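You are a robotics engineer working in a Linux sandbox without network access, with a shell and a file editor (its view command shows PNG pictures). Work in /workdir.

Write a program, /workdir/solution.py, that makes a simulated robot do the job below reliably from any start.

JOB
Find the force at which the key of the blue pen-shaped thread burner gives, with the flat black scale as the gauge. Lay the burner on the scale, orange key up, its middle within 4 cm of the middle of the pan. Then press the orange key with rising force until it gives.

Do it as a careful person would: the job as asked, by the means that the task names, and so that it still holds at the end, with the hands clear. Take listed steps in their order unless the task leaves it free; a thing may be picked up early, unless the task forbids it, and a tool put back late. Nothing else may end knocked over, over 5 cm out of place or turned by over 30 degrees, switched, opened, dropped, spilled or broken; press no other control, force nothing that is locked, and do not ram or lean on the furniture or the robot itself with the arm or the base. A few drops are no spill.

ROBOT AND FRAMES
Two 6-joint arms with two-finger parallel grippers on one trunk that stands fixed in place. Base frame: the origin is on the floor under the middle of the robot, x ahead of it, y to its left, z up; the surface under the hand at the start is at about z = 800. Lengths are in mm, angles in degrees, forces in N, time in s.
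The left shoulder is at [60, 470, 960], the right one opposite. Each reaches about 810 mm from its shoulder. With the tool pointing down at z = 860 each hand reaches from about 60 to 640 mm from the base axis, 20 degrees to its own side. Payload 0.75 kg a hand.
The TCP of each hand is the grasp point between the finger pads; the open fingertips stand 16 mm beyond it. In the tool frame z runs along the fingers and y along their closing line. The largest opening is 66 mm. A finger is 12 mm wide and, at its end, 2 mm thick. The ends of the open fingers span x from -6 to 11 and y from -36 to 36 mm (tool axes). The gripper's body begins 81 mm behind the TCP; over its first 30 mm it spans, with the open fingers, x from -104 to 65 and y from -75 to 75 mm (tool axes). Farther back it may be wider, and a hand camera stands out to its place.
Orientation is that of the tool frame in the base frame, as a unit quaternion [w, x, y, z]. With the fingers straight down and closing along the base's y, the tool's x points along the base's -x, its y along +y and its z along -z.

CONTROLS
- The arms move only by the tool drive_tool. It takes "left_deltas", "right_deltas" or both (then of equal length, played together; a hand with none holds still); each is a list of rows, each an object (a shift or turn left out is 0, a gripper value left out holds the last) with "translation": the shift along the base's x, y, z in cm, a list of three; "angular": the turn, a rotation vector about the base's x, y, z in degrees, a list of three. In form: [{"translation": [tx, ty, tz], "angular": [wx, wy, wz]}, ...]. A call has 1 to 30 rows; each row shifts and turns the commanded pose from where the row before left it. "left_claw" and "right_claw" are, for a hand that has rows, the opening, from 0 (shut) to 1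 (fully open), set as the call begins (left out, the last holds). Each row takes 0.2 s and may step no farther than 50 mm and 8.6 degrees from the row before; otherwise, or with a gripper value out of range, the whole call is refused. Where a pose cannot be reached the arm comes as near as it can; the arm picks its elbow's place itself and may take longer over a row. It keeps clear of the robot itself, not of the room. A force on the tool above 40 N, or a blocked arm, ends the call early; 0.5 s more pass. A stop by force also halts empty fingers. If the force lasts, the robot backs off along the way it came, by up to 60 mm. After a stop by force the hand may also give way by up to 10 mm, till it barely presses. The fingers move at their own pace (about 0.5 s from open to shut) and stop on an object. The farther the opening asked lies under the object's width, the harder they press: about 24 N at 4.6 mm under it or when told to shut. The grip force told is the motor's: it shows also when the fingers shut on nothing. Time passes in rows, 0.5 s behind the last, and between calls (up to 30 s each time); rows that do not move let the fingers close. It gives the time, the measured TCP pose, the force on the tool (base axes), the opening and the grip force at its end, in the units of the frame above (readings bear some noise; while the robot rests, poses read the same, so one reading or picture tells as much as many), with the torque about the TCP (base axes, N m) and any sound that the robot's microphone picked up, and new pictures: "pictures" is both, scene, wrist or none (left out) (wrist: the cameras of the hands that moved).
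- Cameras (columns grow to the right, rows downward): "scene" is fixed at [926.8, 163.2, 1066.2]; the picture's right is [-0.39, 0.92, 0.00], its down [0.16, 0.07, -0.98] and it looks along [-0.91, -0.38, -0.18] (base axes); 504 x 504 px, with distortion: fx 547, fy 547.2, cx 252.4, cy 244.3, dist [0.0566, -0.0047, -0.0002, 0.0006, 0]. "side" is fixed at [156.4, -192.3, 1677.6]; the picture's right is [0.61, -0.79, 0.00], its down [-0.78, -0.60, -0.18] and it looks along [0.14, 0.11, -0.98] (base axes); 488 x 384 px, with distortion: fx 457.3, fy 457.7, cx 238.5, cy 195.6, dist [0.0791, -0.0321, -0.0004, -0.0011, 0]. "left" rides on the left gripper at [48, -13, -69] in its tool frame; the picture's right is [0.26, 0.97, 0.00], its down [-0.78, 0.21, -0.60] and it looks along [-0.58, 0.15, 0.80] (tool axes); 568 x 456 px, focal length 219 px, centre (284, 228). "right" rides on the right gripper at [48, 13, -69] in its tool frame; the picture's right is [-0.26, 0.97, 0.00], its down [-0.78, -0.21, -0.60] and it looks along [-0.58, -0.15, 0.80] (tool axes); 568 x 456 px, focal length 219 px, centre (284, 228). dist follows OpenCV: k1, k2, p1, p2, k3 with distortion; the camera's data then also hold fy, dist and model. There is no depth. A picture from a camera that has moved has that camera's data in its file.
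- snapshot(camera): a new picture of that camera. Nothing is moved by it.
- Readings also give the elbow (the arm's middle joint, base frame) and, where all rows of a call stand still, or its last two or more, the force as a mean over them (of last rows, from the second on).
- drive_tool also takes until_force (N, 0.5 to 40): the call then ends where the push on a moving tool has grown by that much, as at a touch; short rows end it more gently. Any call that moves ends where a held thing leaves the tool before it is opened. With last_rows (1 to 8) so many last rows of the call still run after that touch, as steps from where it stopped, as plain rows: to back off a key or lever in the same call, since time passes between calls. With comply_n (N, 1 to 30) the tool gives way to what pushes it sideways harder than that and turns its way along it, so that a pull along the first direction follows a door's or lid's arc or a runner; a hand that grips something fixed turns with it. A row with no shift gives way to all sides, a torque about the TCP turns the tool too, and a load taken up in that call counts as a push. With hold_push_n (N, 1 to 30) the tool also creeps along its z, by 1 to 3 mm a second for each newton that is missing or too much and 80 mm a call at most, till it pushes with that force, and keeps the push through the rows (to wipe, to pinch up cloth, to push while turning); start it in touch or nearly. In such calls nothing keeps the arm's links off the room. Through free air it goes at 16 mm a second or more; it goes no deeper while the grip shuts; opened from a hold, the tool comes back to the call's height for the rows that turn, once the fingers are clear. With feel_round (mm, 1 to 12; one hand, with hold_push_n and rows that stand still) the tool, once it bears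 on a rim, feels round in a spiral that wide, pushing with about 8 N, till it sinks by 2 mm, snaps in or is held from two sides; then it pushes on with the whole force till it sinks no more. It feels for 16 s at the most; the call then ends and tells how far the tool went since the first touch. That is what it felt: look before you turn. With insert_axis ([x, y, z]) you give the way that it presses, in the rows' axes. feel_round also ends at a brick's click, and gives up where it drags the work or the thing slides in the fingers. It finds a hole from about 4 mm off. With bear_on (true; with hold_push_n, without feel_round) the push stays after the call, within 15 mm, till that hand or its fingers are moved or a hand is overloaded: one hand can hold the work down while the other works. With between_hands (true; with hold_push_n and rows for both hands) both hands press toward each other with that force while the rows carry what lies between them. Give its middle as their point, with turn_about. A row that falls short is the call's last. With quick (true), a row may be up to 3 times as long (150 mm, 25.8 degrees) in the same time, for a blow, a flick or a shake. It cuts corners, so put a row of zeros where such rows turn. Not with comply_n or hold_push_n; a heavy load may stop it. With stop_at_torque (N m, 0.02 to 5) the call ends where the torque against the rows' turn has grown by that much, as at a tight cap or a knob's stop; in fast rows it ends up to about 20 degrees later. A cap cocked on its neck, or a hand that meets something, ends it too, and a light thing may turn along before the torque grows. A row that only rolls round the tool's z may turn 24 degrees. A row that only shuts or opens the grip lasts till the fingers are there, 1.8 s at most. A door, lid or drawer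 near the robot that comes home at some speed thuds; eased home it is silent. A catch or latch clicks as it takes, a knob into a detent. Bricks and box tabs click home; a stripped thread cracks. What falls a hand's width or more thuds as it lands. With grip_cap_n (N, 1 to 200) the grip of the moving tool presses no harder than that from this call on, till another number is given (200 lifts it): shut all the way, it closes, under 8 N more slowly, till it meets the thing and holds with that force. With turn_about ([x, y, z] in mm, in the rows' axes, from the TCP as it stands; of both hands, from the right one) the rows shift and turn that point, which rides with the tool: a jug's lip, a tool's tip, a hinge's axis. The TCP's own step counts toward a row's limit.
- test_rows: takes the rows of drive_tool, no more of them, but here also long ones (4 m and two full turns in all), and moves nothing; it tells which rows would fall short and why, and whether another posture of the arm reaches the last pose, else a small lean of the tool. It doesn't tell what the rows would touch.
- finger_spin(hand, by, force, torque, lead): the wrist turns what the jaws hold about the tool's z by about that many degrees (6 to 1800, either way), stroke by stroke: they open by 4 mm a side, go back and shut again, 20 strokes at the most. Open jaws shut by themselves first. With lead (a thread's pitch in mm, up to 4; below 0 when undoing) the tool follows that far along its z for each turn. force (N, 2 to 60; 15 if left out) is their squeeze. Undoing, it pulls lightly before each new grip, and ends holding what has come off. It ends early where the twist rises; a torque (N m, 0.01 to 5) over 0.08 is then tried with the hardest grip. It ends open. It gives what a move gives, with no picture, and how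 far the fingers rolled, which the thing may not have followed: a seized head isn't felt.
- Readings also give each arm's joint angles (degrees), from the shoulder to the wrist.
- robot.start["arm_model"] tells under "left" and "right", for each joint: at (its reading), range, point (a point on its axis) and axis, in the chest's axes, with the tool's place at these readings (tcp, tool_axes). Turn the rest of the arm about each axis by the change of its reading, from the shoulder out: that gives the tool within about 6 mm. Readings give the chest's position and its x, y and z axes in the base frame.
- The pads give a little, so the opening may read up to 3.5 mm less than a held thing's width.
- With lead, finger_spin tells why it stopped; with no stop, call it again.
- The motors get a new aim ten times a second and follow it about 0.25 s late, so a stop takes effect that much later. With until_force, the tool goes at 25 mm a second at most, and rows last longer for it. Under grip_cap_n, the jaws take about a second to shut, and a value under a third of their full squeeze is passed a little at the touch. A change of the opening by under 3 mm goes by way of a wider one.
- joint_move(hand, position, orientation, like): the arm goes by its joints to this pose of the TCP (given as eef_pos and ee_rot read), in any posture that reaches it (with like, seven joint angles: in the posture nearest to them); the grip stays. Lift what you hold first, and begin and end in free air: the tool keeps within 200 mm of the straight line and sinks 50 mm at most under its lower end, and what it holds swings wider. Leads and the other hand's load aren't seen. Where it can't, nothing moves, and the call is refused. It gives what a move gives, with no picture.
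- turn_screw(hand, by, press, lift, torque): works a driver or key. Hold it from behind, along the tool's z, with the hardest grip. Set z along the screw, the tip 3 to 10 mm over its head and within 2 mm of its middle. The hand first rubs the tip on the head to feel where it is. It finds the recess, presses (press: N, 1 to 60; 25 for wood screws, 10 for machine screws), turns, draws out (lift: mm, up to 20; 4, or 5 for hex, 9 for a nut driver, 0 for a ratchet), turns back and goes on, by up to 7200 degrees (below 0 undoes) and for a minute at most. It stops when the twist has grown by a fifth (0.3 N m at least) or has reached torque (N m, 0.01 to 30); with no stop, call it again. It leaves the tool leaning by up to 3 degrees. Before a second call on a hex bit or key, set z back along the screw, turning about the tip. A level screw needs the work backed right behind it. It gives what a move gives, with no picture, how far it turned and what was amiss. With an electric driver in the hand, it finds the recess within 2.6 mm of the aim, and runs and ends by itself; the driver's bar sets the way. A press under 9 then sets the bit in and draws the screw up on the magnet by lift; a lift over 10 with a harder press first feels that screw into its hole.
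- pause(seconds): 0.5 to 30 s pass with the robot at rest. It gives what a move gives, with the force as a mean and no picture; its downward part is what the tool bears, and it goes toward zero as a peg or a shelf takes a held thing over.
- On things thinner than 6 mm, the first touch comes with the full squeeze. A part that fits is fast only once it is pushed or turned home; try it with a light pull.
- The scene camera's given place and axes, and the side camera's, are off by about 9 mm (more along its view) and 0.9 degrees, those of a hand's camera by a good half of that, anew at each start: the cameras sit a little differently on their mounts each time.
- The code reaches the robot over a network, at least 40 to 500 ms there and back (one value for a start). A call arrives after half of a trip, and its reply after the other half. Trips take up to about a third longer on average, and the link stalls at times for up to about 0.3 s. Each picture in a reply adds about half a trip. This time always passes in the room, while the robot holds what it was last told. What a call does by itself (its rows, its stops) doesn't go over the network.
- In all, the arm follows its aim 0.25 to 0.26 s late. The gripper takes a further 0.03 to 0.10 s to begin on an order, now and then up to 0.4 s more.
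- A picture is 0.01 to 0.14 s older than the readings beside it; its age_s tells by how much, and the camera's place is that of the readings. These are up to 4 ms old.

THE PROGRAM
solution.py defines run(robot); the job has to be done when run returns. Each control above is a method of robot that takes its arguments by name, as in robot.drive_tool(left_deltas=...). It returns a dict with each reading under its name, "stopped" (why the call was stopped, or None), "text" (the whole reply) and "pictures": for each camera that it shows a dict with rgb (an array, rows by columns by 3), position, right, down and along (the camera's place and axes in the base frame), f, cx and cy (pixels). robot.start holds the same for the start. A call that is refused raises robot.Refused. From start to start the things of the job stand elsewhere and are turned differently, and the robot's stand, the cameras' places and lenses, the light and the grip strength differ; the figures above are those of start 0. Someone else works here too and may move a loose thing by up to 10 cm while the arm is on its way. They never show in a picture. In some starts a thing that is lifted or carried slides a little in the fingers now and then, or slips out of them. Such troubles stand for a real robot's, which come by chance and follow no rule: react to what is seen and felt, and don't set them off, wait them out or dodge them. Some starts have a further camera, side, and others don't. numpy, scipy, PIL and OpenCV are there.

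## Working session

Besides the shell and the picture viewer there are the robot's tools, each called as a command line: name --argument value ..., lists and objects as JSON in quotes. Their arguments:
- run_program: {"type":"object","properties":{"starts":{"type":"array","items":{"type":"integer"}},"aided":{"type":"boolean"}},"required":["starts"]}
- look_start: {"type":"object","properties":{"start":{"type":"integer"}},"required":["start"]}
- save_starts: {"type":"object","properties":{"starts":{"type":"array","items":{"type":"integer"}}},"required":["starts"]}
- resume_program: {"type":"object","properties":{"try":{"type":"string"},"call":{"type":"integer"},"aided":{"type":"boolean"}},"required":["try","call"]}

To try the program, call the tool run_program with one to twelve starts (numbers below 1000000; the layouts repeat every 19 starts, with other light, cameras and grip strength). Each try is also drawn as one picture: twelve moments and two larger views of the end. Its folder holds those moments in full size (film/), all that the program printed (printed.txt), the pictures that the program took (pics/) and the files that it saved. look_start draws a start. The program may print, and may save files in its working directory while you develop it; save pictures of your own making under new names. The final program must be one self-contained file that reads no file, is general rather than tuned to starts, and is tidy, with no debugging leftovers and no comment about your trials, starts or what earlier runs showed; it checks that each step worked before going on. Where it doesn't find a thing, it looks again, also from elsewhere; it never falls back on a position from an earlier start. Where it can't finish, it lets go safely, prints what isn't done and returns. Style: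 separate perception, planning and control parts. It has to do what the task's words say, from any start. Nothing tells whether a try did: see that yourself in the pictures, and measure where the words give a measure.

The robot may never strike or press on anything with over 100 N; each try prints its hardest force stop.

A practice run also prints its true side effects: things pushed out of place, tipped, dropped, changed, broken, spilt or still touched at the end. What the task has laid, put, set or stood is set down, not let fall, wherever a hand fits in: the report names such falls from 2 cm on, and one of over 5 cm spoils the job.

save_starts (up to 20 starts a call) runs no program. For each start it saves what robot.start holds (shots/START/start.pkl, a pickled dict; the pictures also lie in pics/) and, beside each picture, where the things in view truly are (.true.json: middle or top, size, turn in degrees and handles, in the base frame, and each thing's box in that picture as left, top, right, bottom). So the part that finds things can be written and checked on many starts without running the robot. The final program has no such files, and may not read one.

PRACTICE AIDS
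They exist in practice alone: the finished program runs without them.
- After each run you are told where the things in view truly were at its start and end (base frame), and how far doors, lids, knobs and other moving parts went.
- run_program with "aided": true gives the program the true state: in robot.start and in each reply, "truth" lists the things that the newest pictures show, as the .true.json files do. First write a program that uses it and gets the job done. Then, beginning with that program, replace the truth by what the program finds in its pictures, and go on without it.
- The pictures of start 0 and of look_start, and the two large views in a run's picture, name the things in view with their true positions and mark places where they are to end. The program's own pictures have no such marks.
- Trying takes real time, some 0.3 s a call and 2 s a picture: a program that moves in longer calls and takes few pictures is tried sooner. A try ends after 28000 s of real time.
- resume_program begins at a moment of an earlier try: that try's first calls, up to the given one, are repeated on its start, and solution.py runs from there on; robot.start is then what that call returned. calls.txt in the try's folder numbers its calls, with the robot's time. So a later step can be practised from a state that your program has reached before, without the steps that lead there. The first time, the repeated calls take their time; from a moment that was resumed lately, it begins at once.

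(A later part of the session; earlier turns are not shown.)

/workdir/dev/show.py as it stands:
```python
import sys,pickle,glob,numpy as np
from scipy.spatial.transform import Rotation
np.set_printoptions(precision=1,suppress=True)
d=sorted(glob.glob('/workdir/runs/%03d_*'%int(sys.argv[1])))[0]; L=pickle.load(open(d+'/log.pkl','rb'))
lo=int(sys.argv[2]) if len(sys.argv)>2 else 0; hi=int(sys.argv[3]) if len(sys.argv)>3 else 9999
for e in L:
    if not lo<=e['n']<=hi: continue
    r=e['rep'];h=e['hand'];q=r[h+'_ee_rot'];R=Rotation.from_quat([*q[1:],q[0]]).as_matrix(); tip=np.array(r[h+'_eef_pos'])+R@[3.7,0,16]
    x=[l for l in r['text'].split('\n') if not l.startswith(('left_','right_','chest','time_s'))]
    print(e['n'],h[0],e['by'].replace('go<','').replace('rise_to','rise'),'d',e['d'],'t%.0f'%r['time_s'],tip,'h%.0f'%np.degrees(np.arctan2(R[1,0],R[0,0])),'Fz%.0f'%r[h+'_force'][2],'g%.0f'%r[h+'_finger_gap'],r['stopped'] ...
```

run_program --starts '[21,19,26]'

```text
start 21: the program ran to its end; ended at 102 s after 76 calls; force stops 0; side effects: none; picture: runs/007_start21/film.png
truly, at the start (base frame, mm): thread burner middle [260.0, -354.0, 809.0], turned 177.0 degrees; tea scale pan top [368.0, -37.0, 818.0], turned -90.0 degrees; thread burner key middle [245.0, -353.0, 821.0], slid to -0.0 (shut 0.0, open 2.0); tea scale middle [350.0, -37.0, 809.0], turned -90.0 degrees; tea scale tare button middle [264.0, -92.0, 819.0], slid to -0.0 (shut 0.0, open 2.0); first tassel lock tip middle [535.0, -61.0, 841.0], turned to 1.1 degrees (shut -80.0, open 80.0); second tassel lock tip middle [537.0, -69.0, 843.0], turned to 0.1 degrees (shut -80.0, open 80.0); third tassel lock tip middle [536.0, -76.0, 842.0], turned to 0.1 degrees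 (shut -80.0, open 80.0); fourth tassel lock tip middle [539.0, -83.0, 842.0], turned to 0.0 degrees (shut -80.0, open 80.0); fifth tassel lock tip middle [538.0, -91.0, 840.0], turned to 0.0 degrees (shut -80.0, open 80.0); first tassel lock middle [569.0, -73.0, 857.0], turned to -0.1 degrees (shut -80.0, open 80.0); second tassel lock middle [569.0, -77.0, 858.0], turned to -0.1 degrees (shut -80.0, open 80.0); third tassel lock middle [568.0, -82.0, 858.0], turned to -0.1 degrees (shut -80.0, open 80.0); fourth tassel lock middle [568.0, -87.0, 858.0], turned to -0.1 degrees (shut -80.0, open 80.0); fifth tassel lock middle [568.0, -91.0, 857.0], turned to -0.1 degrees (shut -80.0, open 80.0); tassel middle [595.0, -89.0, 858.0], turned to 0.0 degrees (shut -70.0, open 70.0)
truly, at the end (base frame, mm): thread burner middle [361.0, -38.0, 827.0], turned 89.0 degrees; tea scale pan top [368.0, -37.0, 818.0], turned -90.0 degrees; thread burner key middle [362.0, -23.0, 839.0], slid to -0.0 (shut 0.0, open 2.0); pencil middle [430.0, -277.0, 804.0], turned -90.0 degrees; pendant bead middle [533.0, -414.0, 805.0], turned to -0.6 degrees (shut -80.0, open 80.0); filigree pendant middle [543.0, -426.0, 801.0], turned -52.0 degrees; tea cloth middle [563.0, 382.0, 803.0], its own corners [[485.0, 471.0, 804.0], [479.0, 304.0, 803.0], [637.0, 296.0, 803.0], [642.0, 464.0, 803.0]], 100% lying open; craft drawer middle [418.0, -400.0, 694.0], slid to 0.0 (shut 0.0, open 320.0); tea scale tare button middle [264.0, -92.0, 819.0], slid to -0.0 (shut 0.0, open 2.0); yellow paper sheet middle [585.0, -420.0, 800.0], its own corners [[480.0, -272.0, 801.0], [480.0, -568.0, 800.0], [690.0, -568.0, 800.0], [690.0, -272.0, 800.0]], 100% lying open; burgundy satin cord middle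 [592.0, -428.0, 802.0]; tea spoon middle [560.0, 530.0, 807.0], turned -4.0 degrees; tea scale middle [350.0, -37.0, 809.0], turned -90.0 degrees; fifth tassel lock tip middle [538.0, -91.0, 840.0], turned to 0.0 degrees (shut -80.0, open 80.0); fourth tassel lock tip middle [539.0, -83.0, 842.0], turned to 0.0 degrees (shut -80.0, open 80.0); third tassel lock tip middle [536.0, -76.0, 842.0], turned to 0.1 degrees (shut -80.0, open 80.0)
truly, parts that move: thread burner key slides from 0 (shut) to 2 (open) mm: -0 at the start, -0 to 2 on the way, -0 at the end; tea scale tare button slides from 0 (shut) to 2 (open) mm: -0 at the start, -0 to -0 on the way, -0 at the end; first tassel lock tip turns from -80 (shut) to 80 (open) degrees: 1.1 at the start, 1.1 to 1.1 on the way, 1.1 at the end; second tassel lock tip turns from -80 (shut) to 80 (open) degrees: 0.1 at the start, 0.1 to 0.1 on the way, 0.1 at the end; third tassel lock tip turns from -80 (shut) to 80 (open) degrees: 0.1 at the start, 0.1 to 0.1 on the way, 0.1 at the end; fourth tassel lock tip turns from -80 (shut) to 80 (open) degrees: 0 at the start, 0 to 0 on the way, 0 at the end; fifth tassel lock tip turns from -80 (shut) to 80 (open) degrees: 0 at the start, 0 to 0 on the way, 0 at the end; first tassel lock turns from -80 (shut) to 80 (open) degrees: -0.1 at the start, -0.1 to -0.1 on the way, -0.1 at the end
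The key gives at 491 g, that is 4.82 N, on top of the burner's 48 g.

start 19: the program ran to its end; ended at 146 s after 82 calls; force stops 0; side effects: none; picture: runs/007_start19/film.png
truly, at the start (base frame, mm): thread burner middle [331.0, -183.0, 809.0], turned -29.0 degrees; tea scale pan top [368.0, 52.0, 818.0], turned -90.0 degrees; thread burner key middle [344.0, -190.0, 821.0], slid to -0.0 (shut 0.0, open 2.0); tea scale middle [350.0, 52.0, 809.0], turned -90.0 degrees; tea scale tare button middle [264.0, -3.0, 819.0], slid to -0.0 (shut 0.0, open 2.0); pencil middle [430.0, -188.0, 804.0], turned -90.0 degrees; first tassel lock tip middle [535.0, -61.0, 841.0], turned to 1.1 degrees (shut -80.0, open 80.0); second tassel lock tip middle [537.0, -69.0, 843.0], turned to 0.1 degrees (shut -80.0, open 80.0); third tassel lock tip middle [536.0, -76.0, 842.0], turned to 0.1 degrees (shut -80.0, open 80.0); fourth tassel lock tip middle [539.0, -84.0, 842.0], turned to 0.0 degrees (shut -80.0, open 80.0); fifth tassel lock tip middle [538.0, -91.0, 840.0], turned to 0.0 degrees (shut -80.0, open 80.0); first tassel lock middle [569.0, -73.0, 857.0], turned to -0.1 degrees (shut -80.0, open 80.0); second tassel lock middle [569.0, -78.0, 858.0], turned to -0.1 degrees (shut -80.0, open 80.0); third tassel lock middle [568.0, -82.0, 858.0], turned to -0.1 degrees (shut -80.0, open 80.0); fourth tassel lock middle [568.0, -87.0, 858.0], turned to -0.1 degrees (shut -80.0, open 80.0); fifth tassel lock middle [568.0, -91.0, 857.0], turned to -0.1 degrees (shut -80.0, open 80.0)
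truly, at the end (base frame, mm): thread burner middle [353.0, 40.0, 827.0], turned 77.0 degrees; tea scale pan top [368.0, 52.0, 818.0], turned -90.0 degrees; thread burner key middle [357.0, 55.0, 839.0], slid to -0.0 (shut 0.0, open 2.0); pencil middle [430.0, -188.0, 804.0], turned -90.0 degrees; filigree pendant middle [542.0, -426.0, 801.0], turned -52.0 degrees; tea cloth middle [563.0, 382.0, 803.0], its own corners [[485.0, 471.0, 804.0], [479.0, 304.0, 803.0], [637.0, 296.0, 803.0], [642.0, 463.0, 803.0]], 100% lying open; tea drawer middle [418.0, 400.0, 694.0], slid to 0.0 (shut 0.0, open 320.0); yellow paper sheet middle [585.0, -420.0, 800.0], its own corners [[480.0, -272.0, 801.0], [480.0, -569.0, 800.0], [690.0, -569.0, 800.0], [690.0, -272.0, 800.0]], 100% lying open; burgundy satin cord middle [592.0, -428.0, 802.0]; tea spoon middle [560.0, 530.0, 807.0], turned -4.0 degrees; tea scale middle [350.0, 52.0, 809.0], turned -90.0 degrees; fifth tassel lock tip middle [538.0, -91.0, 840.0], turned to 0.0 degrees (shut -80.0, open 80.0); fourth tassel lock tip middle [539.0, -84.0, 842.0], turned to 0.0 degrees (shut -80.0, open 80.0); tea scale tare button middle [264.0, -3.0, 819.0], slid to -0.0 (shut 0.0, open 2.0); third tassel lock tip middle [536.0, -76.0, 842.0], turned to 0.1 degrees (shut -80.0, open 80.0); fifth tassel lock middle [568.0, -91.0, 857.0], turned to -0.1 degrees (shut -80.0, open 80.0)
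truly, parts that move: thread burner key slides from 0 (shut) to 2 (open) mm: -0 at the start, -0 to 1.3 on the way, -0 at the end; tea scale tare button slides from 0 (shut) to 2 (open) mm: -0 at the start, -0 to -0 on the way, -0 at the end; first tassel lock tip turns from -80 (shut) to 80 (open) degrees: 1.1 at the start, 1.1 to 1.1 on the way, 1.1 at the end; second tassel lock tip turns from -80 (shut) to 80 (open) degrees: 0.1 at the start, 0.1 to 0.1 on the way, 0.1 at the end; third tassel lock tip turns from -80 (shut) to 80 (open) degrees: 0.1 at the start, 0.1 to 0.1 on the way, 0.1 at the end; fourth tassel lock tip turns from -80 (shut) to 80 (open) degrees: 0 at the start, 0 to 0 on the way, 0 at the end; fifth tassel lock tip turns from -80 (shut) to 80 (open) degrees: 0 at the start, 0 to 0 on the way, 0 at the end; first tassel lock turns from -80 (shut) to 80 (open) degrees: -0.1 at the start, -0.1 to -0.1 on the way, -0.1 at the end
Trying again: the burner has moved.
The key gives at 152 g, that is 1.49 N, on top of the burner's 48 g.

start 26: the program ran to its end; ended at 119 s after 83 calls; force stops 0; side effects: none; picture: runs/007_start26/film.png
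truly, at the start (base frame, mm): thread burner middle [376.0, -50.0, 809.0], turned 74.0 degrees; tea scale pan top [418.0, 186.0, 818.0], turned -90.0 degrees; thread burner key middle [380.0, -36.0, 821.0], slid to -0.0 (shut 0.0, open 2.0); tea scale tare button middle [314.0, 131.0, 819.0], slid to -0.0 (shut 0.0, open 2.0); tea scale middle [400.0, 186.0, 809.0], turned -90.0 degrees; pencil middle [480.0, -54.0, 804.0], turned -90.0 degrees; first tassel lock tip middle [585.0, -61.0, 841.0], turned to 1.1 degrees (shut -80.0, open 80.0); third tassel lock tip middle [586.0, -76.0, 842.0], turned to 0.1 degrees (shut -80.0, open 80.0); second tassel lock tip middle [587.0, -69.0, 843.0], turned to 0.1 degrees (shut -80.0, open 80.0); fourth tassel lock tip middle [589.0, -83.0, 842.0], turned to 0.0 degrees (shut -80.0, open 80.0); fifth tassel lock tip middle [588.0, -91.0, 840.0], turned to 0.0 degrees (shut -80.0, open 80.0); third tassel lock middle [618.0, -82.0, 858.0], turned to -0.1 degrees (shut -80.0, open 80.0); fourth tassel lock middle [618.0, -87.0, 858.0], turned to -0.1 degrees (shut -80.0, open 80.0); second tassel lock middle [619.0, -77.0, 858.0], turned to -0.1 degrees (shut -80.0, open 80.0); fifth tassel lock middle [618.0, -91.0, 857.0], turned to -0.1 degrees (shut -80.0, open 80.0); first tassel lock middle [619.0, -73.0, 857.0], turned to -0.1 degrees (shut -80.0, open 80.0)
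truly, at the end (base frame, mm): thread burner middle [408.0, 189.0, 827.0], turned -91.0 degrees; tea scale pan top [418.0, 186.0, 818.0], turned -90.0 degrees; thread burner key middle [408.0, 174.0, 839.0], slid to -0.0 (shut 0.0, open 2.0); tea scale middle [400.0, 186.0, 809.0], turned -90.0 degrees; tea scale tare button middle [314.0, 131.0, 819.0], slid to -0.0 (shut 0.0, open 2.0); filigree pendant middle [593.0, -426.0, 801.0], turned -52.0 degrees; tea cloth middle [613.0, 382.0, 803.0], its own corners [[535.0, 471.0, 804.0], [529.0, 304.0, 803.0], [687.0, 296.0, 803.0], [692.0, 464.0, 803.0]], 100% lying open; yellow paper sheet middle [635.0, -420.0, 800.0], its own corners [[530.0, -272.0, 801.0], [530.0, -568.0, 800.0], [740.0, -568.0, 800.0], [740.0, -272.0, 800.0]], 100% lying open; burgundy satin cord middle [642.0, -428.0, 802.0]; tea spoon middle [610.0, 530.0, 807.0], turned -4.0 degrees; pencil middle [480.0, -54.0, 804.0], turned -90.0 degrees
truly, parts that move: thread burner key slides from 0 (shut) to 2 (open) mm: -0 at the start, -0 to 1.3 on the way, -0 at the end; tea scale tare button slides from 0 (shut) to 2 (open) mm: -0 at the start, -0 to -0 on the way, -0 at the end; first tassel lock tip turns from -80 (shut) to 80 (open) degrees: 1.1 at the start, 1.1 to 1.1 on the way, 1.1 at the end; third tassel lock tip turns from -80 (shut) to 80 (open) degrees: 0.1 at the start, 0.1 to 0.1 on the way, 0.1 at the end; second tassel lock tip turns from -80 (shut) to 80 (open) degrees: 0.1 at the start, 0.1 to 0.1 on the way, 0.1 at the end; fourth tassel lock tip turns from -80 (shut) to 80 (open) degrees: 0 at the start, 0 to 0 on the way, 0 at the end; fifth tassel lock tip turns from -80 (shut) to 80 (open) degrees: 0 at the start, 0 to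 0 on the way, 0 at the end; third tassel lock turns from -80 (shut) to 80 (open) degrees: -0.1 at the start, -0.1 to -0.1 on the way, -0.1 at the end
The key gives at 147 g, that is 1.44 N, on top of the burner's 48 g.
```

```bash
cd /workdir; sed -i "s#d=sorted(glob.glob('/workdir/runs/%03d_\*'%int(sys.argv\[1\])))\[0\]#d=sorted(glob.glob('/workdir/runs/*_start%s'%sys.argv[1]))[-1]#" dev/show.py; python dev/show.py 21 | cut -c1-230
```

```text
1 l travel<park d [-60.1 398.1  38.6] t4 [292.4 388.7 998.2] h-180 Fz2 g66  left joints allow a turn about the tool's z of: [190.0, -150.0]
2 r travel<search d [ 16.2 228.1 -12.2] t6 [ 298.4 -214.8 1006.4] h-180 Fz-9 g66  right joints allow a turn about the tool's z of: [120.0, -220.0] found B [ 278.7 -356.7  806.9] h175 p-4 r2 S [281.8 -24.1 819.3] h-2 p2 r1
3 r travel<pick_up d [  -5.8 -143.4 -121.4] t9 [ 292.6 -352.5  886. ] h175 Fz0 g44  right joints allow a turn about the tool's z of: [140.0, -200.0] B [ 265.8 -349.3  806.8] h175 p-3 r-1
4 r pick_up<move_burner d [-12.9   2.1 -55. ] t11 [ 283.1 -351.9  838.4] h175 Fz6 g44  right joints allow a turn about the tool's z of: [140.0, -200.0] B [ 261.9 -349.4  807.6] h175 p-3 r-1
5 r pick_up<move_burner d [-7.2  1.4 -6.5] t12 [ 275.6 -350.5  831.6] h175 Fz7 g44  right joints allow a turn about the tool's z of: [140.0, -210.0] B [ 261.3 -349.5  807.9] h175 p-3 r-1
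6 r pick_up<move_burner d [ -0.4  -0.  -27.4] t14 [ 275.6 -350.   804.2] h176 Fz7 g44  right joints allow a turn about the tool's z of: [140.0, -210.0] B [ 259.2 -349.7  808.3] h175 p-3 r-1
7 r pick_up<move_burner d [0. 0. 0.] t16 [ 275.1 -349.7  803.2] h176 Fz7 g18  right joints allow a turn about the tool's z of: [140.0, -210.0] H [ 19.6   0.1 -10.8] h-0 p-2 r-1 u-2.2
8 r carry<lay_on_pan d [ 0.   0.  42.2] t18 [ 267.2 -353.4  836.8] h176 Fz-12 g18  right joints allow a turn about the tool's z of: [140.0, -210.0] H [ 19.6   0.  -10.8] h-0 p-3 r-1 u32.6
9 r carry<lay_on_pan d [20.3 55.3  7.4] t20 [ 290.7 -296.6  850. ] h160 Fz-2 g18  right joints allow a turn about the tool's z of: [110.0, -230.0] H [ 19.6   0.1 -10.8] h-0 p-3 r-1 u44.9
10 r carry<lay_on_pan d [19.5 55.7 -4.9] t21 [ 311.5 -240.6  844.8] h143 Fz-2 g18  right joints allow a turn about the tool's z of: [90.0, -250.0] H [ 19.6   0.1 -10.9] h-0 p-3 r-1 u39.3
11 r carry<lay_on_pan d [19.  55.9  0.7] t23 [ 332.4 -185.5  844.5] h127 Fz-1 g18  right joints allow a turn about the tool's z of: [70.0, -270.0] H [ 19.6   0.1 -10.8] h-0 p-3 r-1 u39.0
12 r carry<lay_on_pan d [18.1 56.4  1. ] t25 [ 351.  -128.5  844.2] h111 Fz-1 g18  right joints allow a turn about the tool's z of: [50.0, -290.0] H [ 19.6   0.2 -10.8] h-0 p-3 r-1 u38.5
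13 r carry<lay_on_pan d [18.1 56.6  1.5] t27 [370.6 -72.2 844.4] h95 Fz-1 g18  right joints allow a turn about the tool's z of: [30.0, -310.0] H [ 19.6   0.2 -10.8] h-0 p-3 r-1 u38.4
14 r carry<lay_on_pan d [ 7.8 28.7  1.6] t28 [377.9 -43.8 843.7] h87 Fz-1 g18  right joints allow a turn about the tool's z of: [20.0, -320.0] H [ 19.5   0.2 -10.9] h-0 p-3 r-1 u37.5 S [265.  -22.7 808. ] h-2 p4 r2 0.91=0
15 r lay_on_pan<move_burner d [-16.4   1.6   0. ] t30 [363.1 -41.4 828.3] h87 Fz-3 g18  right joints allow a turn about the tool's z of: [20.0, -320.0] H [ 19.5   0.2 -10.9] h-0 p-3 r-1 u24.0 S [263.4 -23.7 810.2] h-2 p3 r2 0.90=0
16 r lay_on_pan<move_burner d [ 0.   0.  -1.5] t31 [362.3 -41.4 828.1] h87 Fz-6 g18  right joints allow a turn about the tool's z of: [20.0, -320.0] H [ 19.5   0.2 -10.9] h-0 p-3 r-1 u23.9 S [263.1 -23.9 810. ] h-2 p3 r1 0.89=0
17 r lay_on_pan<move_burner d [ 0.   0.  -1.5] t32 [362.1 -41.4 828.3] h87 Fz-4 g18  right joints allow a turn about the tool's z of: [20.0, -320.0] H [ 19.6   0.2 -10.9] h-0 p-3 r-1 u24.1 S [263.2 -23.9 810. ] h-2 p3 r2 0.89=0
18 r lay_on_pan<move_burner d [ 0.   0.  -1.5] t33 [362.2 -41.3 828.4] h87 Fz-4 g18  right joints allow a turn about the tool's z of: [20.0, -320.0] H [ 19.5   0.2 -10.9] h-0 p-3 r-1 u24.2 S [263.1 -24.  809.9] h-2 p3 r1 0.90=0
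19 r lay_on_pan<move_burner d [ 0.   0.  -1.5] t34 [362.3 -40.8 828.6] h87 Fz-1 g18  right joints allow a turn about the tool's z of: [20.0, -320.0] H [ 19.6   0.2 -10.9] h-0 p-3 r-1 u24.6 S [262.9 -24.1 810.2] h-2 p3 r1 0.89=0
20 r lay_on_pan<move_burner d [ 0.   0.  -1.5] t36 [362.6 -40.4 828.5] h87 Fz-1 g18  right joints allow a turn about the tool's z of: [20.0, -320.0] H [ 19.5   0.2 -10.9] h-0 p-3 r-1 u24.6 S [263.  -24.1 810. ] h-2 p3 r2 0.89=0
21 r lay_on_pan<move_burner d [ 0.   0.  -1.5] t37 [362.6 -40.3 828.5] h87 Fz-1 g18  right joints allow a turn about the tool's z of: [20.0, -320.0] H [ 19.5   0.2 -10.9] h-0 p-3 r-1 u24.7 S [263.  -24.1 810.4] h-2 p3 r2 0.89=0
22 r lay_on_pan<move_burner d [ 0.   0.  -1.5] t38 [363.1 -39.9 828.5] h87 Fz-1 g18  right joints allow a turn about the tool's z of: [20.0, -320.0] H [ 19.6   0.2 -10.9] h-0 p-3 r-1 u24.8 S [263.4 -24.  810.3] h-2 p3 r2 0.89=0
23 r lay_on_pan<move_burner d [ 0.   0.  -1.5] t40 [363.6 -39.3 828.4] h87 Fz1 g18  right joints allow a turn about the tool's z of: [20.0, -320.0] H [ 19.6   0.2 -10.9] h-0 p-3 r-1 u24.8 S [263.2 -24.  809.8] h-1 p3 r1 0.90=0
24 r lay_on_pan<move_burner d [-3.6 -3.1 -3.6] t41 [361.  -41.  820.1] h87 Fz-0 g18  right joints allow a turn about the tool's z of: [20.0, -320.0] H [ 19.5   0.2 -10.5] h-0 p-2 r-1 u15.3 S [262.7 -24.5 810.6] h-2 p3 r2 0.94=295
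25 r let_move_burner d [0. 0. 0.] t43 [360.2 -41.4 820.1] h87 Fz-3 g44  right joints allow a turn about the tool's z of: [20.0, -320.0]
26 r rise<let_go d [ 0.  -0.  53.9] t44 [357.5 -43.4 863.8] h87 Fz-8 g44  right joints allow a turn about the tool's z of: [20.0, -320.0]
27 r rise<let_go d [ 2.7  2.  10.2] t45 [359.7 -40.4 876.6] h87 Fz-9 g44  right joints allow a turn about the tool's z of: [20.0, -320.0]
28 r look<move_burner d [0. 0. 0.] t45 [360.4 -39.7 878.2] h87 Fz-7 g44  right joints allow a turn about the tool's z of: [20.0, -320.0] B [364.6 -23.2 827.4] h86 p2 r-3 S [266.1 -21.9 810.5] h-1 p3 r1 0.91=48 found B [364.6 -23.2
29 r measure d [  6.2  32.5 -15.3] t48 [367.3  -8.6 878.2] h104 Fz-3 g44  right joints allow a turn about the tool's z of: [40.0, -300.0] B [364.1 -22.2 823.7] h86 p2 r-3 S [265.3 -20.3 807.3] h-2 p3 r1 0.90=48
30 r measure d [ -2.9   0.7 -19.4] t49 [366.5  -5.8 864. ] h104 Fz6 g44  right joints allow a turn about the tool's z of: [40.0, -300.0] B [363.1 -22.7 823.6] h86 p2 r-3 S [264.3 -21.2 807.2] h-2 p3 r1 0.89=48
31 r measure d [-3.1 -2.7 -5.1] t50 [361.9 -10.5 847.9] h104 Fz3 g44  right joints allow a turn about the tool's z of: [40.0, -300.0] B [362.1 -23.6 823.4] h86 p3 r-4 S [263.4 -21.8 808. ] h-2 p3 r2 0.91=48
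32 r measure d [ 0.4  1.  10.8] t52 [360.4 -12.4 852.4] h104 Fz-6 g44  right joints allow a turn about the tool's z of: [40.0, -300.0] B [362.7 -23.6 823.5] h86 p2 r-3 S [263.8 -22.1 807.5] h-2 p3 r2 0.89=48
33 r measure d [2.4 2.9 6.5] t53 [363.8  -6.7 869.1] h104 Fz-4 g44  right joints allow a turn about the tool's z of: [40.0, -300.0] B [363.6 -22.6 823.3] h86 p2 r-4 S [264.5 -20.8 807.5] h-2 p3 r1 0.89=48
34 r measure d [ -0.3  -1.6 -23.6] t54 [364.2  -6.4 850.9] h104 Fz6 g44  right joints allow a turn about the tool's z of: [40.0, -300.0] B [362.2 -23.3 823.3] h86 p2 r-3 S [263.4 -21.5 807.4] h-2 p3 r1 0.91=48
35 r measure d [-1.8 -2.7 -5.2] t56 [361.9 -10.3 839.6] h104 Fz4 g44  right joints allow a turn about the tool's z of: [40.0, -300.0] B [361.8 -24.3 823.6] h86 p2 r-3 S [263.1 -22.7 808. ] h-2 p3 r2 0.90=48
36 r measure d [-0.   0.2  6.2] t57 [360.6 -11.7 839.5] h104 Fz-3 g44  right joints allow a turn about the tool's z of: [40.0, -300.0] B [361.7 -24.1 823.7] h87 p2 r-4 S [262.9 -22.6 807.8] h-2 p3 r1 0.90=48
37 r measure d [1.2 1.8 6.5] t58 [360.1 -12.1 844.7] h104 Fz-4 g44  right joints allow a turn about the tool's z of: [40.0, -300.0] B [361.9 -24.  823.6] h86 p2 r-4 S [263.2 -22.4 807.8] h-2 p4 r2 0.90=48
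38 r measure d [1.8 2.3 1.2] t59 [362.8  -7.9 854.1] h104 Fz-2 g44  right joints allow a turn about the tool's z of: [40.0, -300.0] B [362.5 -23.3 823.2] h86 p2 r-4
39 r measure d [0. 0. 0.] t63 [363.3  -7.9 854.8] h104 Fz-0 g0  right joints allow a turn about the tool's z of: [40.0, -300.0] S [263.8 -21.6 807.8] h-2 p3 r1 0.90=48
40 r press<measure d [-0.4 -0.6 -1.5] t64 [363.4  -7.8 854.3] h104 Fz-2 g0  right joints allow a turn about the tool's z of: [40.0, -300.0] S [264.  -21.6 807.7] h-2 p3 r2 0.90=48
41 r press<measure d [-0.4 -0.7 -1.5] t65 [364.1  -6.6 854.1] h104 Fz5 g0  right joints allow a turn about the tool's z of: [40.0, -300.0] S [263.6 -21.6 807.7] h-2 p3 r2 0.90=48
42 r press<measure d [-0.7 -1.3 -1.5] t66 [363.   -7.9 849.2] h104 Fz4 g0  right joints allow a turn about the tool's z of: [40.0, -300.0] S [263.1 -21.8 807.4] h-2 p3 r1 0.90=48
43 r press<measure d [-0.2 -0.6 -1.5] t67 [363.5  -7.9 848.5] h104 Fz5 g0  right joints allow a turn about the tool's z of: [40.0, -300.0] S [263.8 -21.8 807.9] h-2 p3 r2 0.91=48
44 r press<measure d [-0.4 -0.6 -1.5] t68 [362.9  -8.7 845.9] h104 Fz4 g0  right joints allow a turn about the tool's z of: [40.0, -300.0] S [263.3 -22.2 807.4] h-2 p3 r2 0.90=48
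45 r press<measure d [ 0.   0.  -1.5] t69 [361.9  -9.7 843.7] h104 Fz3 g0  right joints allow a turn about the tool's z of: [40.0, -300.0] S [263.2 -22.1 807.6] h-2 p4 r2 0.89=48
46 r press<measure d [ 0.   0.  -1.5] t70 [362.5  -9.2 842.7] h104 Fz3 g0  right joints allow a turn about the tool's z of: [40.0, -300.0] S [262.9 -22.3 807.3] h-2 p3 r1 0.89=48
47 r press<measure d [ 0.   0.  -1.4] t71 [362.3  -9.7 841.5] h104 Fz4 g0  right joints allow a turn about the tool's z of: [40.0, -300.0] S [263.2 -22.3 807.8] h-2 p3 r2 0.90=48
48 r press<measure d [ 0.  0. -1.] t72 [362.2  -9.7 841.2] h104 Fz3 g0  right joints allow a turn about the tool's z of: [40.0, -300.0] S [262.9 -22.4 807.4] h-2 p3 r1 0.90=48
49 r press<measure d [ 0.   0.  -0.9] t72 [362.5  -9.1 841. ] h104 Fz4 g0  right joints allow a turn about the tool's z of: [40.0, -300.0] S [262.7 -22.4 807.6] h-2 p3 r1 0.90=48
50 r press<measure d [ 0.   0.  -0.8] t74 [362.7  -8.8 840.5] h104 Fz4 g0  right joints allow a turn about the tool's z of: [40.0, -300.0] S [263.  -22.2 808. ] h-2 p3 r2 0.89=48
51 r press<measure d [ 0.   0.  -0.7] t74 [362.5  -9.  839.9] h104 Fz4 g0  right joints allow a turn about the tool's z of: [40.0, -300.0] S [262.9 -22.4 807.3] h-2 p3 r1 0.90=48
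52 r press<measure d [ 0.   0.  -0.5] t76 [362.5  -9.  839.6] h104 Fz4 g0  right joints allow a turn about the tool's z of: [40.0, -300.0] S [262.9 -22.3 807.5] h-2 p3 r2 0.90=48
53 r press<measure d [ 0.   0.  -0.4] t76 [362.5  -9.1 839.4] h104 Fz4 g0  right joints allow a turn about the tool's z of: [40.0, -300.0] S [262.9 -22.3 807.5] h-2 p3 r2 0.90=48
54 r press<measure d [ 0.   0.  -0.3] t77 [362.7  -9.2 839.2] h104 Fz3 g0  right joints allow a turn about the tool's z of: [40.0, -300.0] S [263.1 -22.3 807.5] h-2 p3 r2 0.90=48
55 r press<measure d [ 0.   0.  -0.3] t78 [362.7  -9.3 839. ] h104 Fz3 g0  right joints allow a turn about the tool's z of: [40.0, -300.0] S [262.9 -22.4 807.6] h-2 p3 r1 0.90=48
56 r press<measure d [ 0.   0.  -0.3] t79 [363.1  -8.8 838.8] h104 Fz5 g0  right joints allow a turn about the tool's z of: [40.0, -300.0] S [263.4 -22.2 807.9] h-2 p3 r2 0.91=48
57 r press<measure d [ 0.   0.  -0.3] t80 [362.8  -8.9 838.5] h104 Fz5 g0  right joints allow a turn about the tool's z of: [40.0, -300.0] S [262.8 -22.3 807.8] h-2 p3 r2 0.90=48
58 r press<measure d [ 0.   0.  -0.3] t81 [362.8  -8.8 838.2] h104 Fz4 g0  right joints allow a turn about the tool's z of: [40.0, -300.0] S [262.9 -22.4 807.5] h-2 p3 r2 0.90=48
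59 r press<measure d [ 0.   0.  -0.3] t82 [362.9  -8.9 838. ] h104 Fz4 g0  right joints allow a turn about the tool's z of: [40.0, -300.0] S [263.  -22.3 807.6] h-2 p4 r2 0.90=48
60 r press<measure d [ 0.   0.  -0.3] t83 [362.8  -9.  837.8] h104 Fz3 g0  right joints allow a turn about the tool's z of: [40.0, -300.0] S [263.1 -22.3 808. ] h-2 p3 r2 0.91=48
61 r press<measure d [ 0.   0.  -0.3] t84 [362.8  -9.1 837.6] h104 Fz3 g0  right joints allow a turn about the tool's z of: [40.0, -300.0] S [262.8 -22.4 807.6] h-2 p3 r1 0.90=48
62 r press<measure d [ 0.   0.  -0.3] t85 [362.5  -9.3 837.4] h104 Fz3 g0  right joints allow a turn about the tool's z of: [40.0, -300.0] S [262.7 -22.5 807.7] h-2 p3 r2 0.90=48
63 r press<measure d [ 0.   0.  -0.3] t86 [362.6  -9.2 837.1] h104 Fz3 g0  right joints allow a turn about the tool's z of: [40.0, -300.0] S [262.9 -22.4 807.9] h-2 p3 r2 0.90=48
64 r press<measure d [ 0.   0.  -0.3] t87 [362.8  -9.3 836.8] h104 Fz3 g0  right joints allow a turn about the tool's z of: [40.0, -300.0] S [263.  -22.5 807.8] h-2 p3 r2 0.89=56
65 r press<measure d [ 0.   0.  -0.2] t88 [363.   -9.  836.6] h104 Fz5 g0  right joints allow a turn about the tool's z of: [40.0, -300.0] S [262.9 -22.5 807.8] h-2 p3 r2 0.93=126
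66 r press<measure d [ 0.   0.  -0.2] t89 [363.   -9.  836.3] h104 Fz4 g0  right joints allow a turn about the tool's z of: [40.0, -300.0] S [263.  -22.5 807.8] h-2 p3 r2 0.93=143
67 r press<measure d [ 0.   0.  -0.2] t90 [363.   -8.9 836.1] h104 Fz4 g0  right joints allow a turn about the tool's z of: [40.0, -300.0] S [263.2 -22.1 808. ] h-2 p3 r2 0.94=156
68 r press<measure d [ 0.   0.  -0.2] t91 [363.   -9.  835.9] h104 Fz4 g0  right joints allow a turn about the tool's z of: [40.0, -300.0] S [263.3 -22.2 808.2] h-2 p4 r2 0.93=168
69 r press<measure d [ 0.   0.  -0.2] t92 [362.9  -9.1 835.8] h104 Fz2 g0  right joints allow a turn about the tool's z of: [40.0, -300.0] S [263.2 -22.2 808.3] h-2 p4 r2 0.93=178
70 r press<measure d [ 0.   0.  -0.2] t93 [362.9  -9.1 835.7] h104 Fz4 g0  right joints allow a turn about the tool's z of: [40.0, -300.0] S [263.1 -22.3 808.1] h-2 p3 r2 0.94=181
71 r press<measure d [ 0.   0.  -0.2] t94 [362.9  -9.1 835.6] h104 Fz3 g0  right joints allow a turn about the tool's z of: [40.0, -300.0] S [263.1 -22.3 808.1] h-2 p4 r2 0.93=188
72 r press<measure d [ 0.   0.  -0.2] t95 [362.7  -9.4 834.3] h104 Fz6 g0  right joints allow a turn about the tool's z of: [40.0, -300.0] heard: click S [262.7 -22.7 807.6] h-2 p3 r2 0.93=539
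73 r rise<measure d [ 0.   0.  39.7] t96 [359.2 -14.  852.4] h105 Fz-9 g0  right joints allow a turn about the tool's z of: [40.0, -300.0]
74 r rise<measure d [ 3.5  4.6 21.6] t97 [362.7  -8.  883.7] h105 Fz-5 g0  right joints allow a turn about the tool's z of: [40.0, -300.0]
75 r measure d [0. 0. 0.] t99 [364.1  -6.1 886.4] h104 Fz3 g44  right joints allow a turn about the tool's z of: [40.0, -300.0] B [362.3 -24.7 823.1] h86 p2 r-4 S [265.6 -20.  807.3] h-2 p3 r1 0.90=48 found B [362.3 -24.7 823.1] h
76 r travel<park d [ -72.1 -380.5  103.6] t102 [ 293.9 -384.  1002.1] h180 Fz4 g44  right joints allow a turn about the tool's z of: [150.0, -190.0]
```

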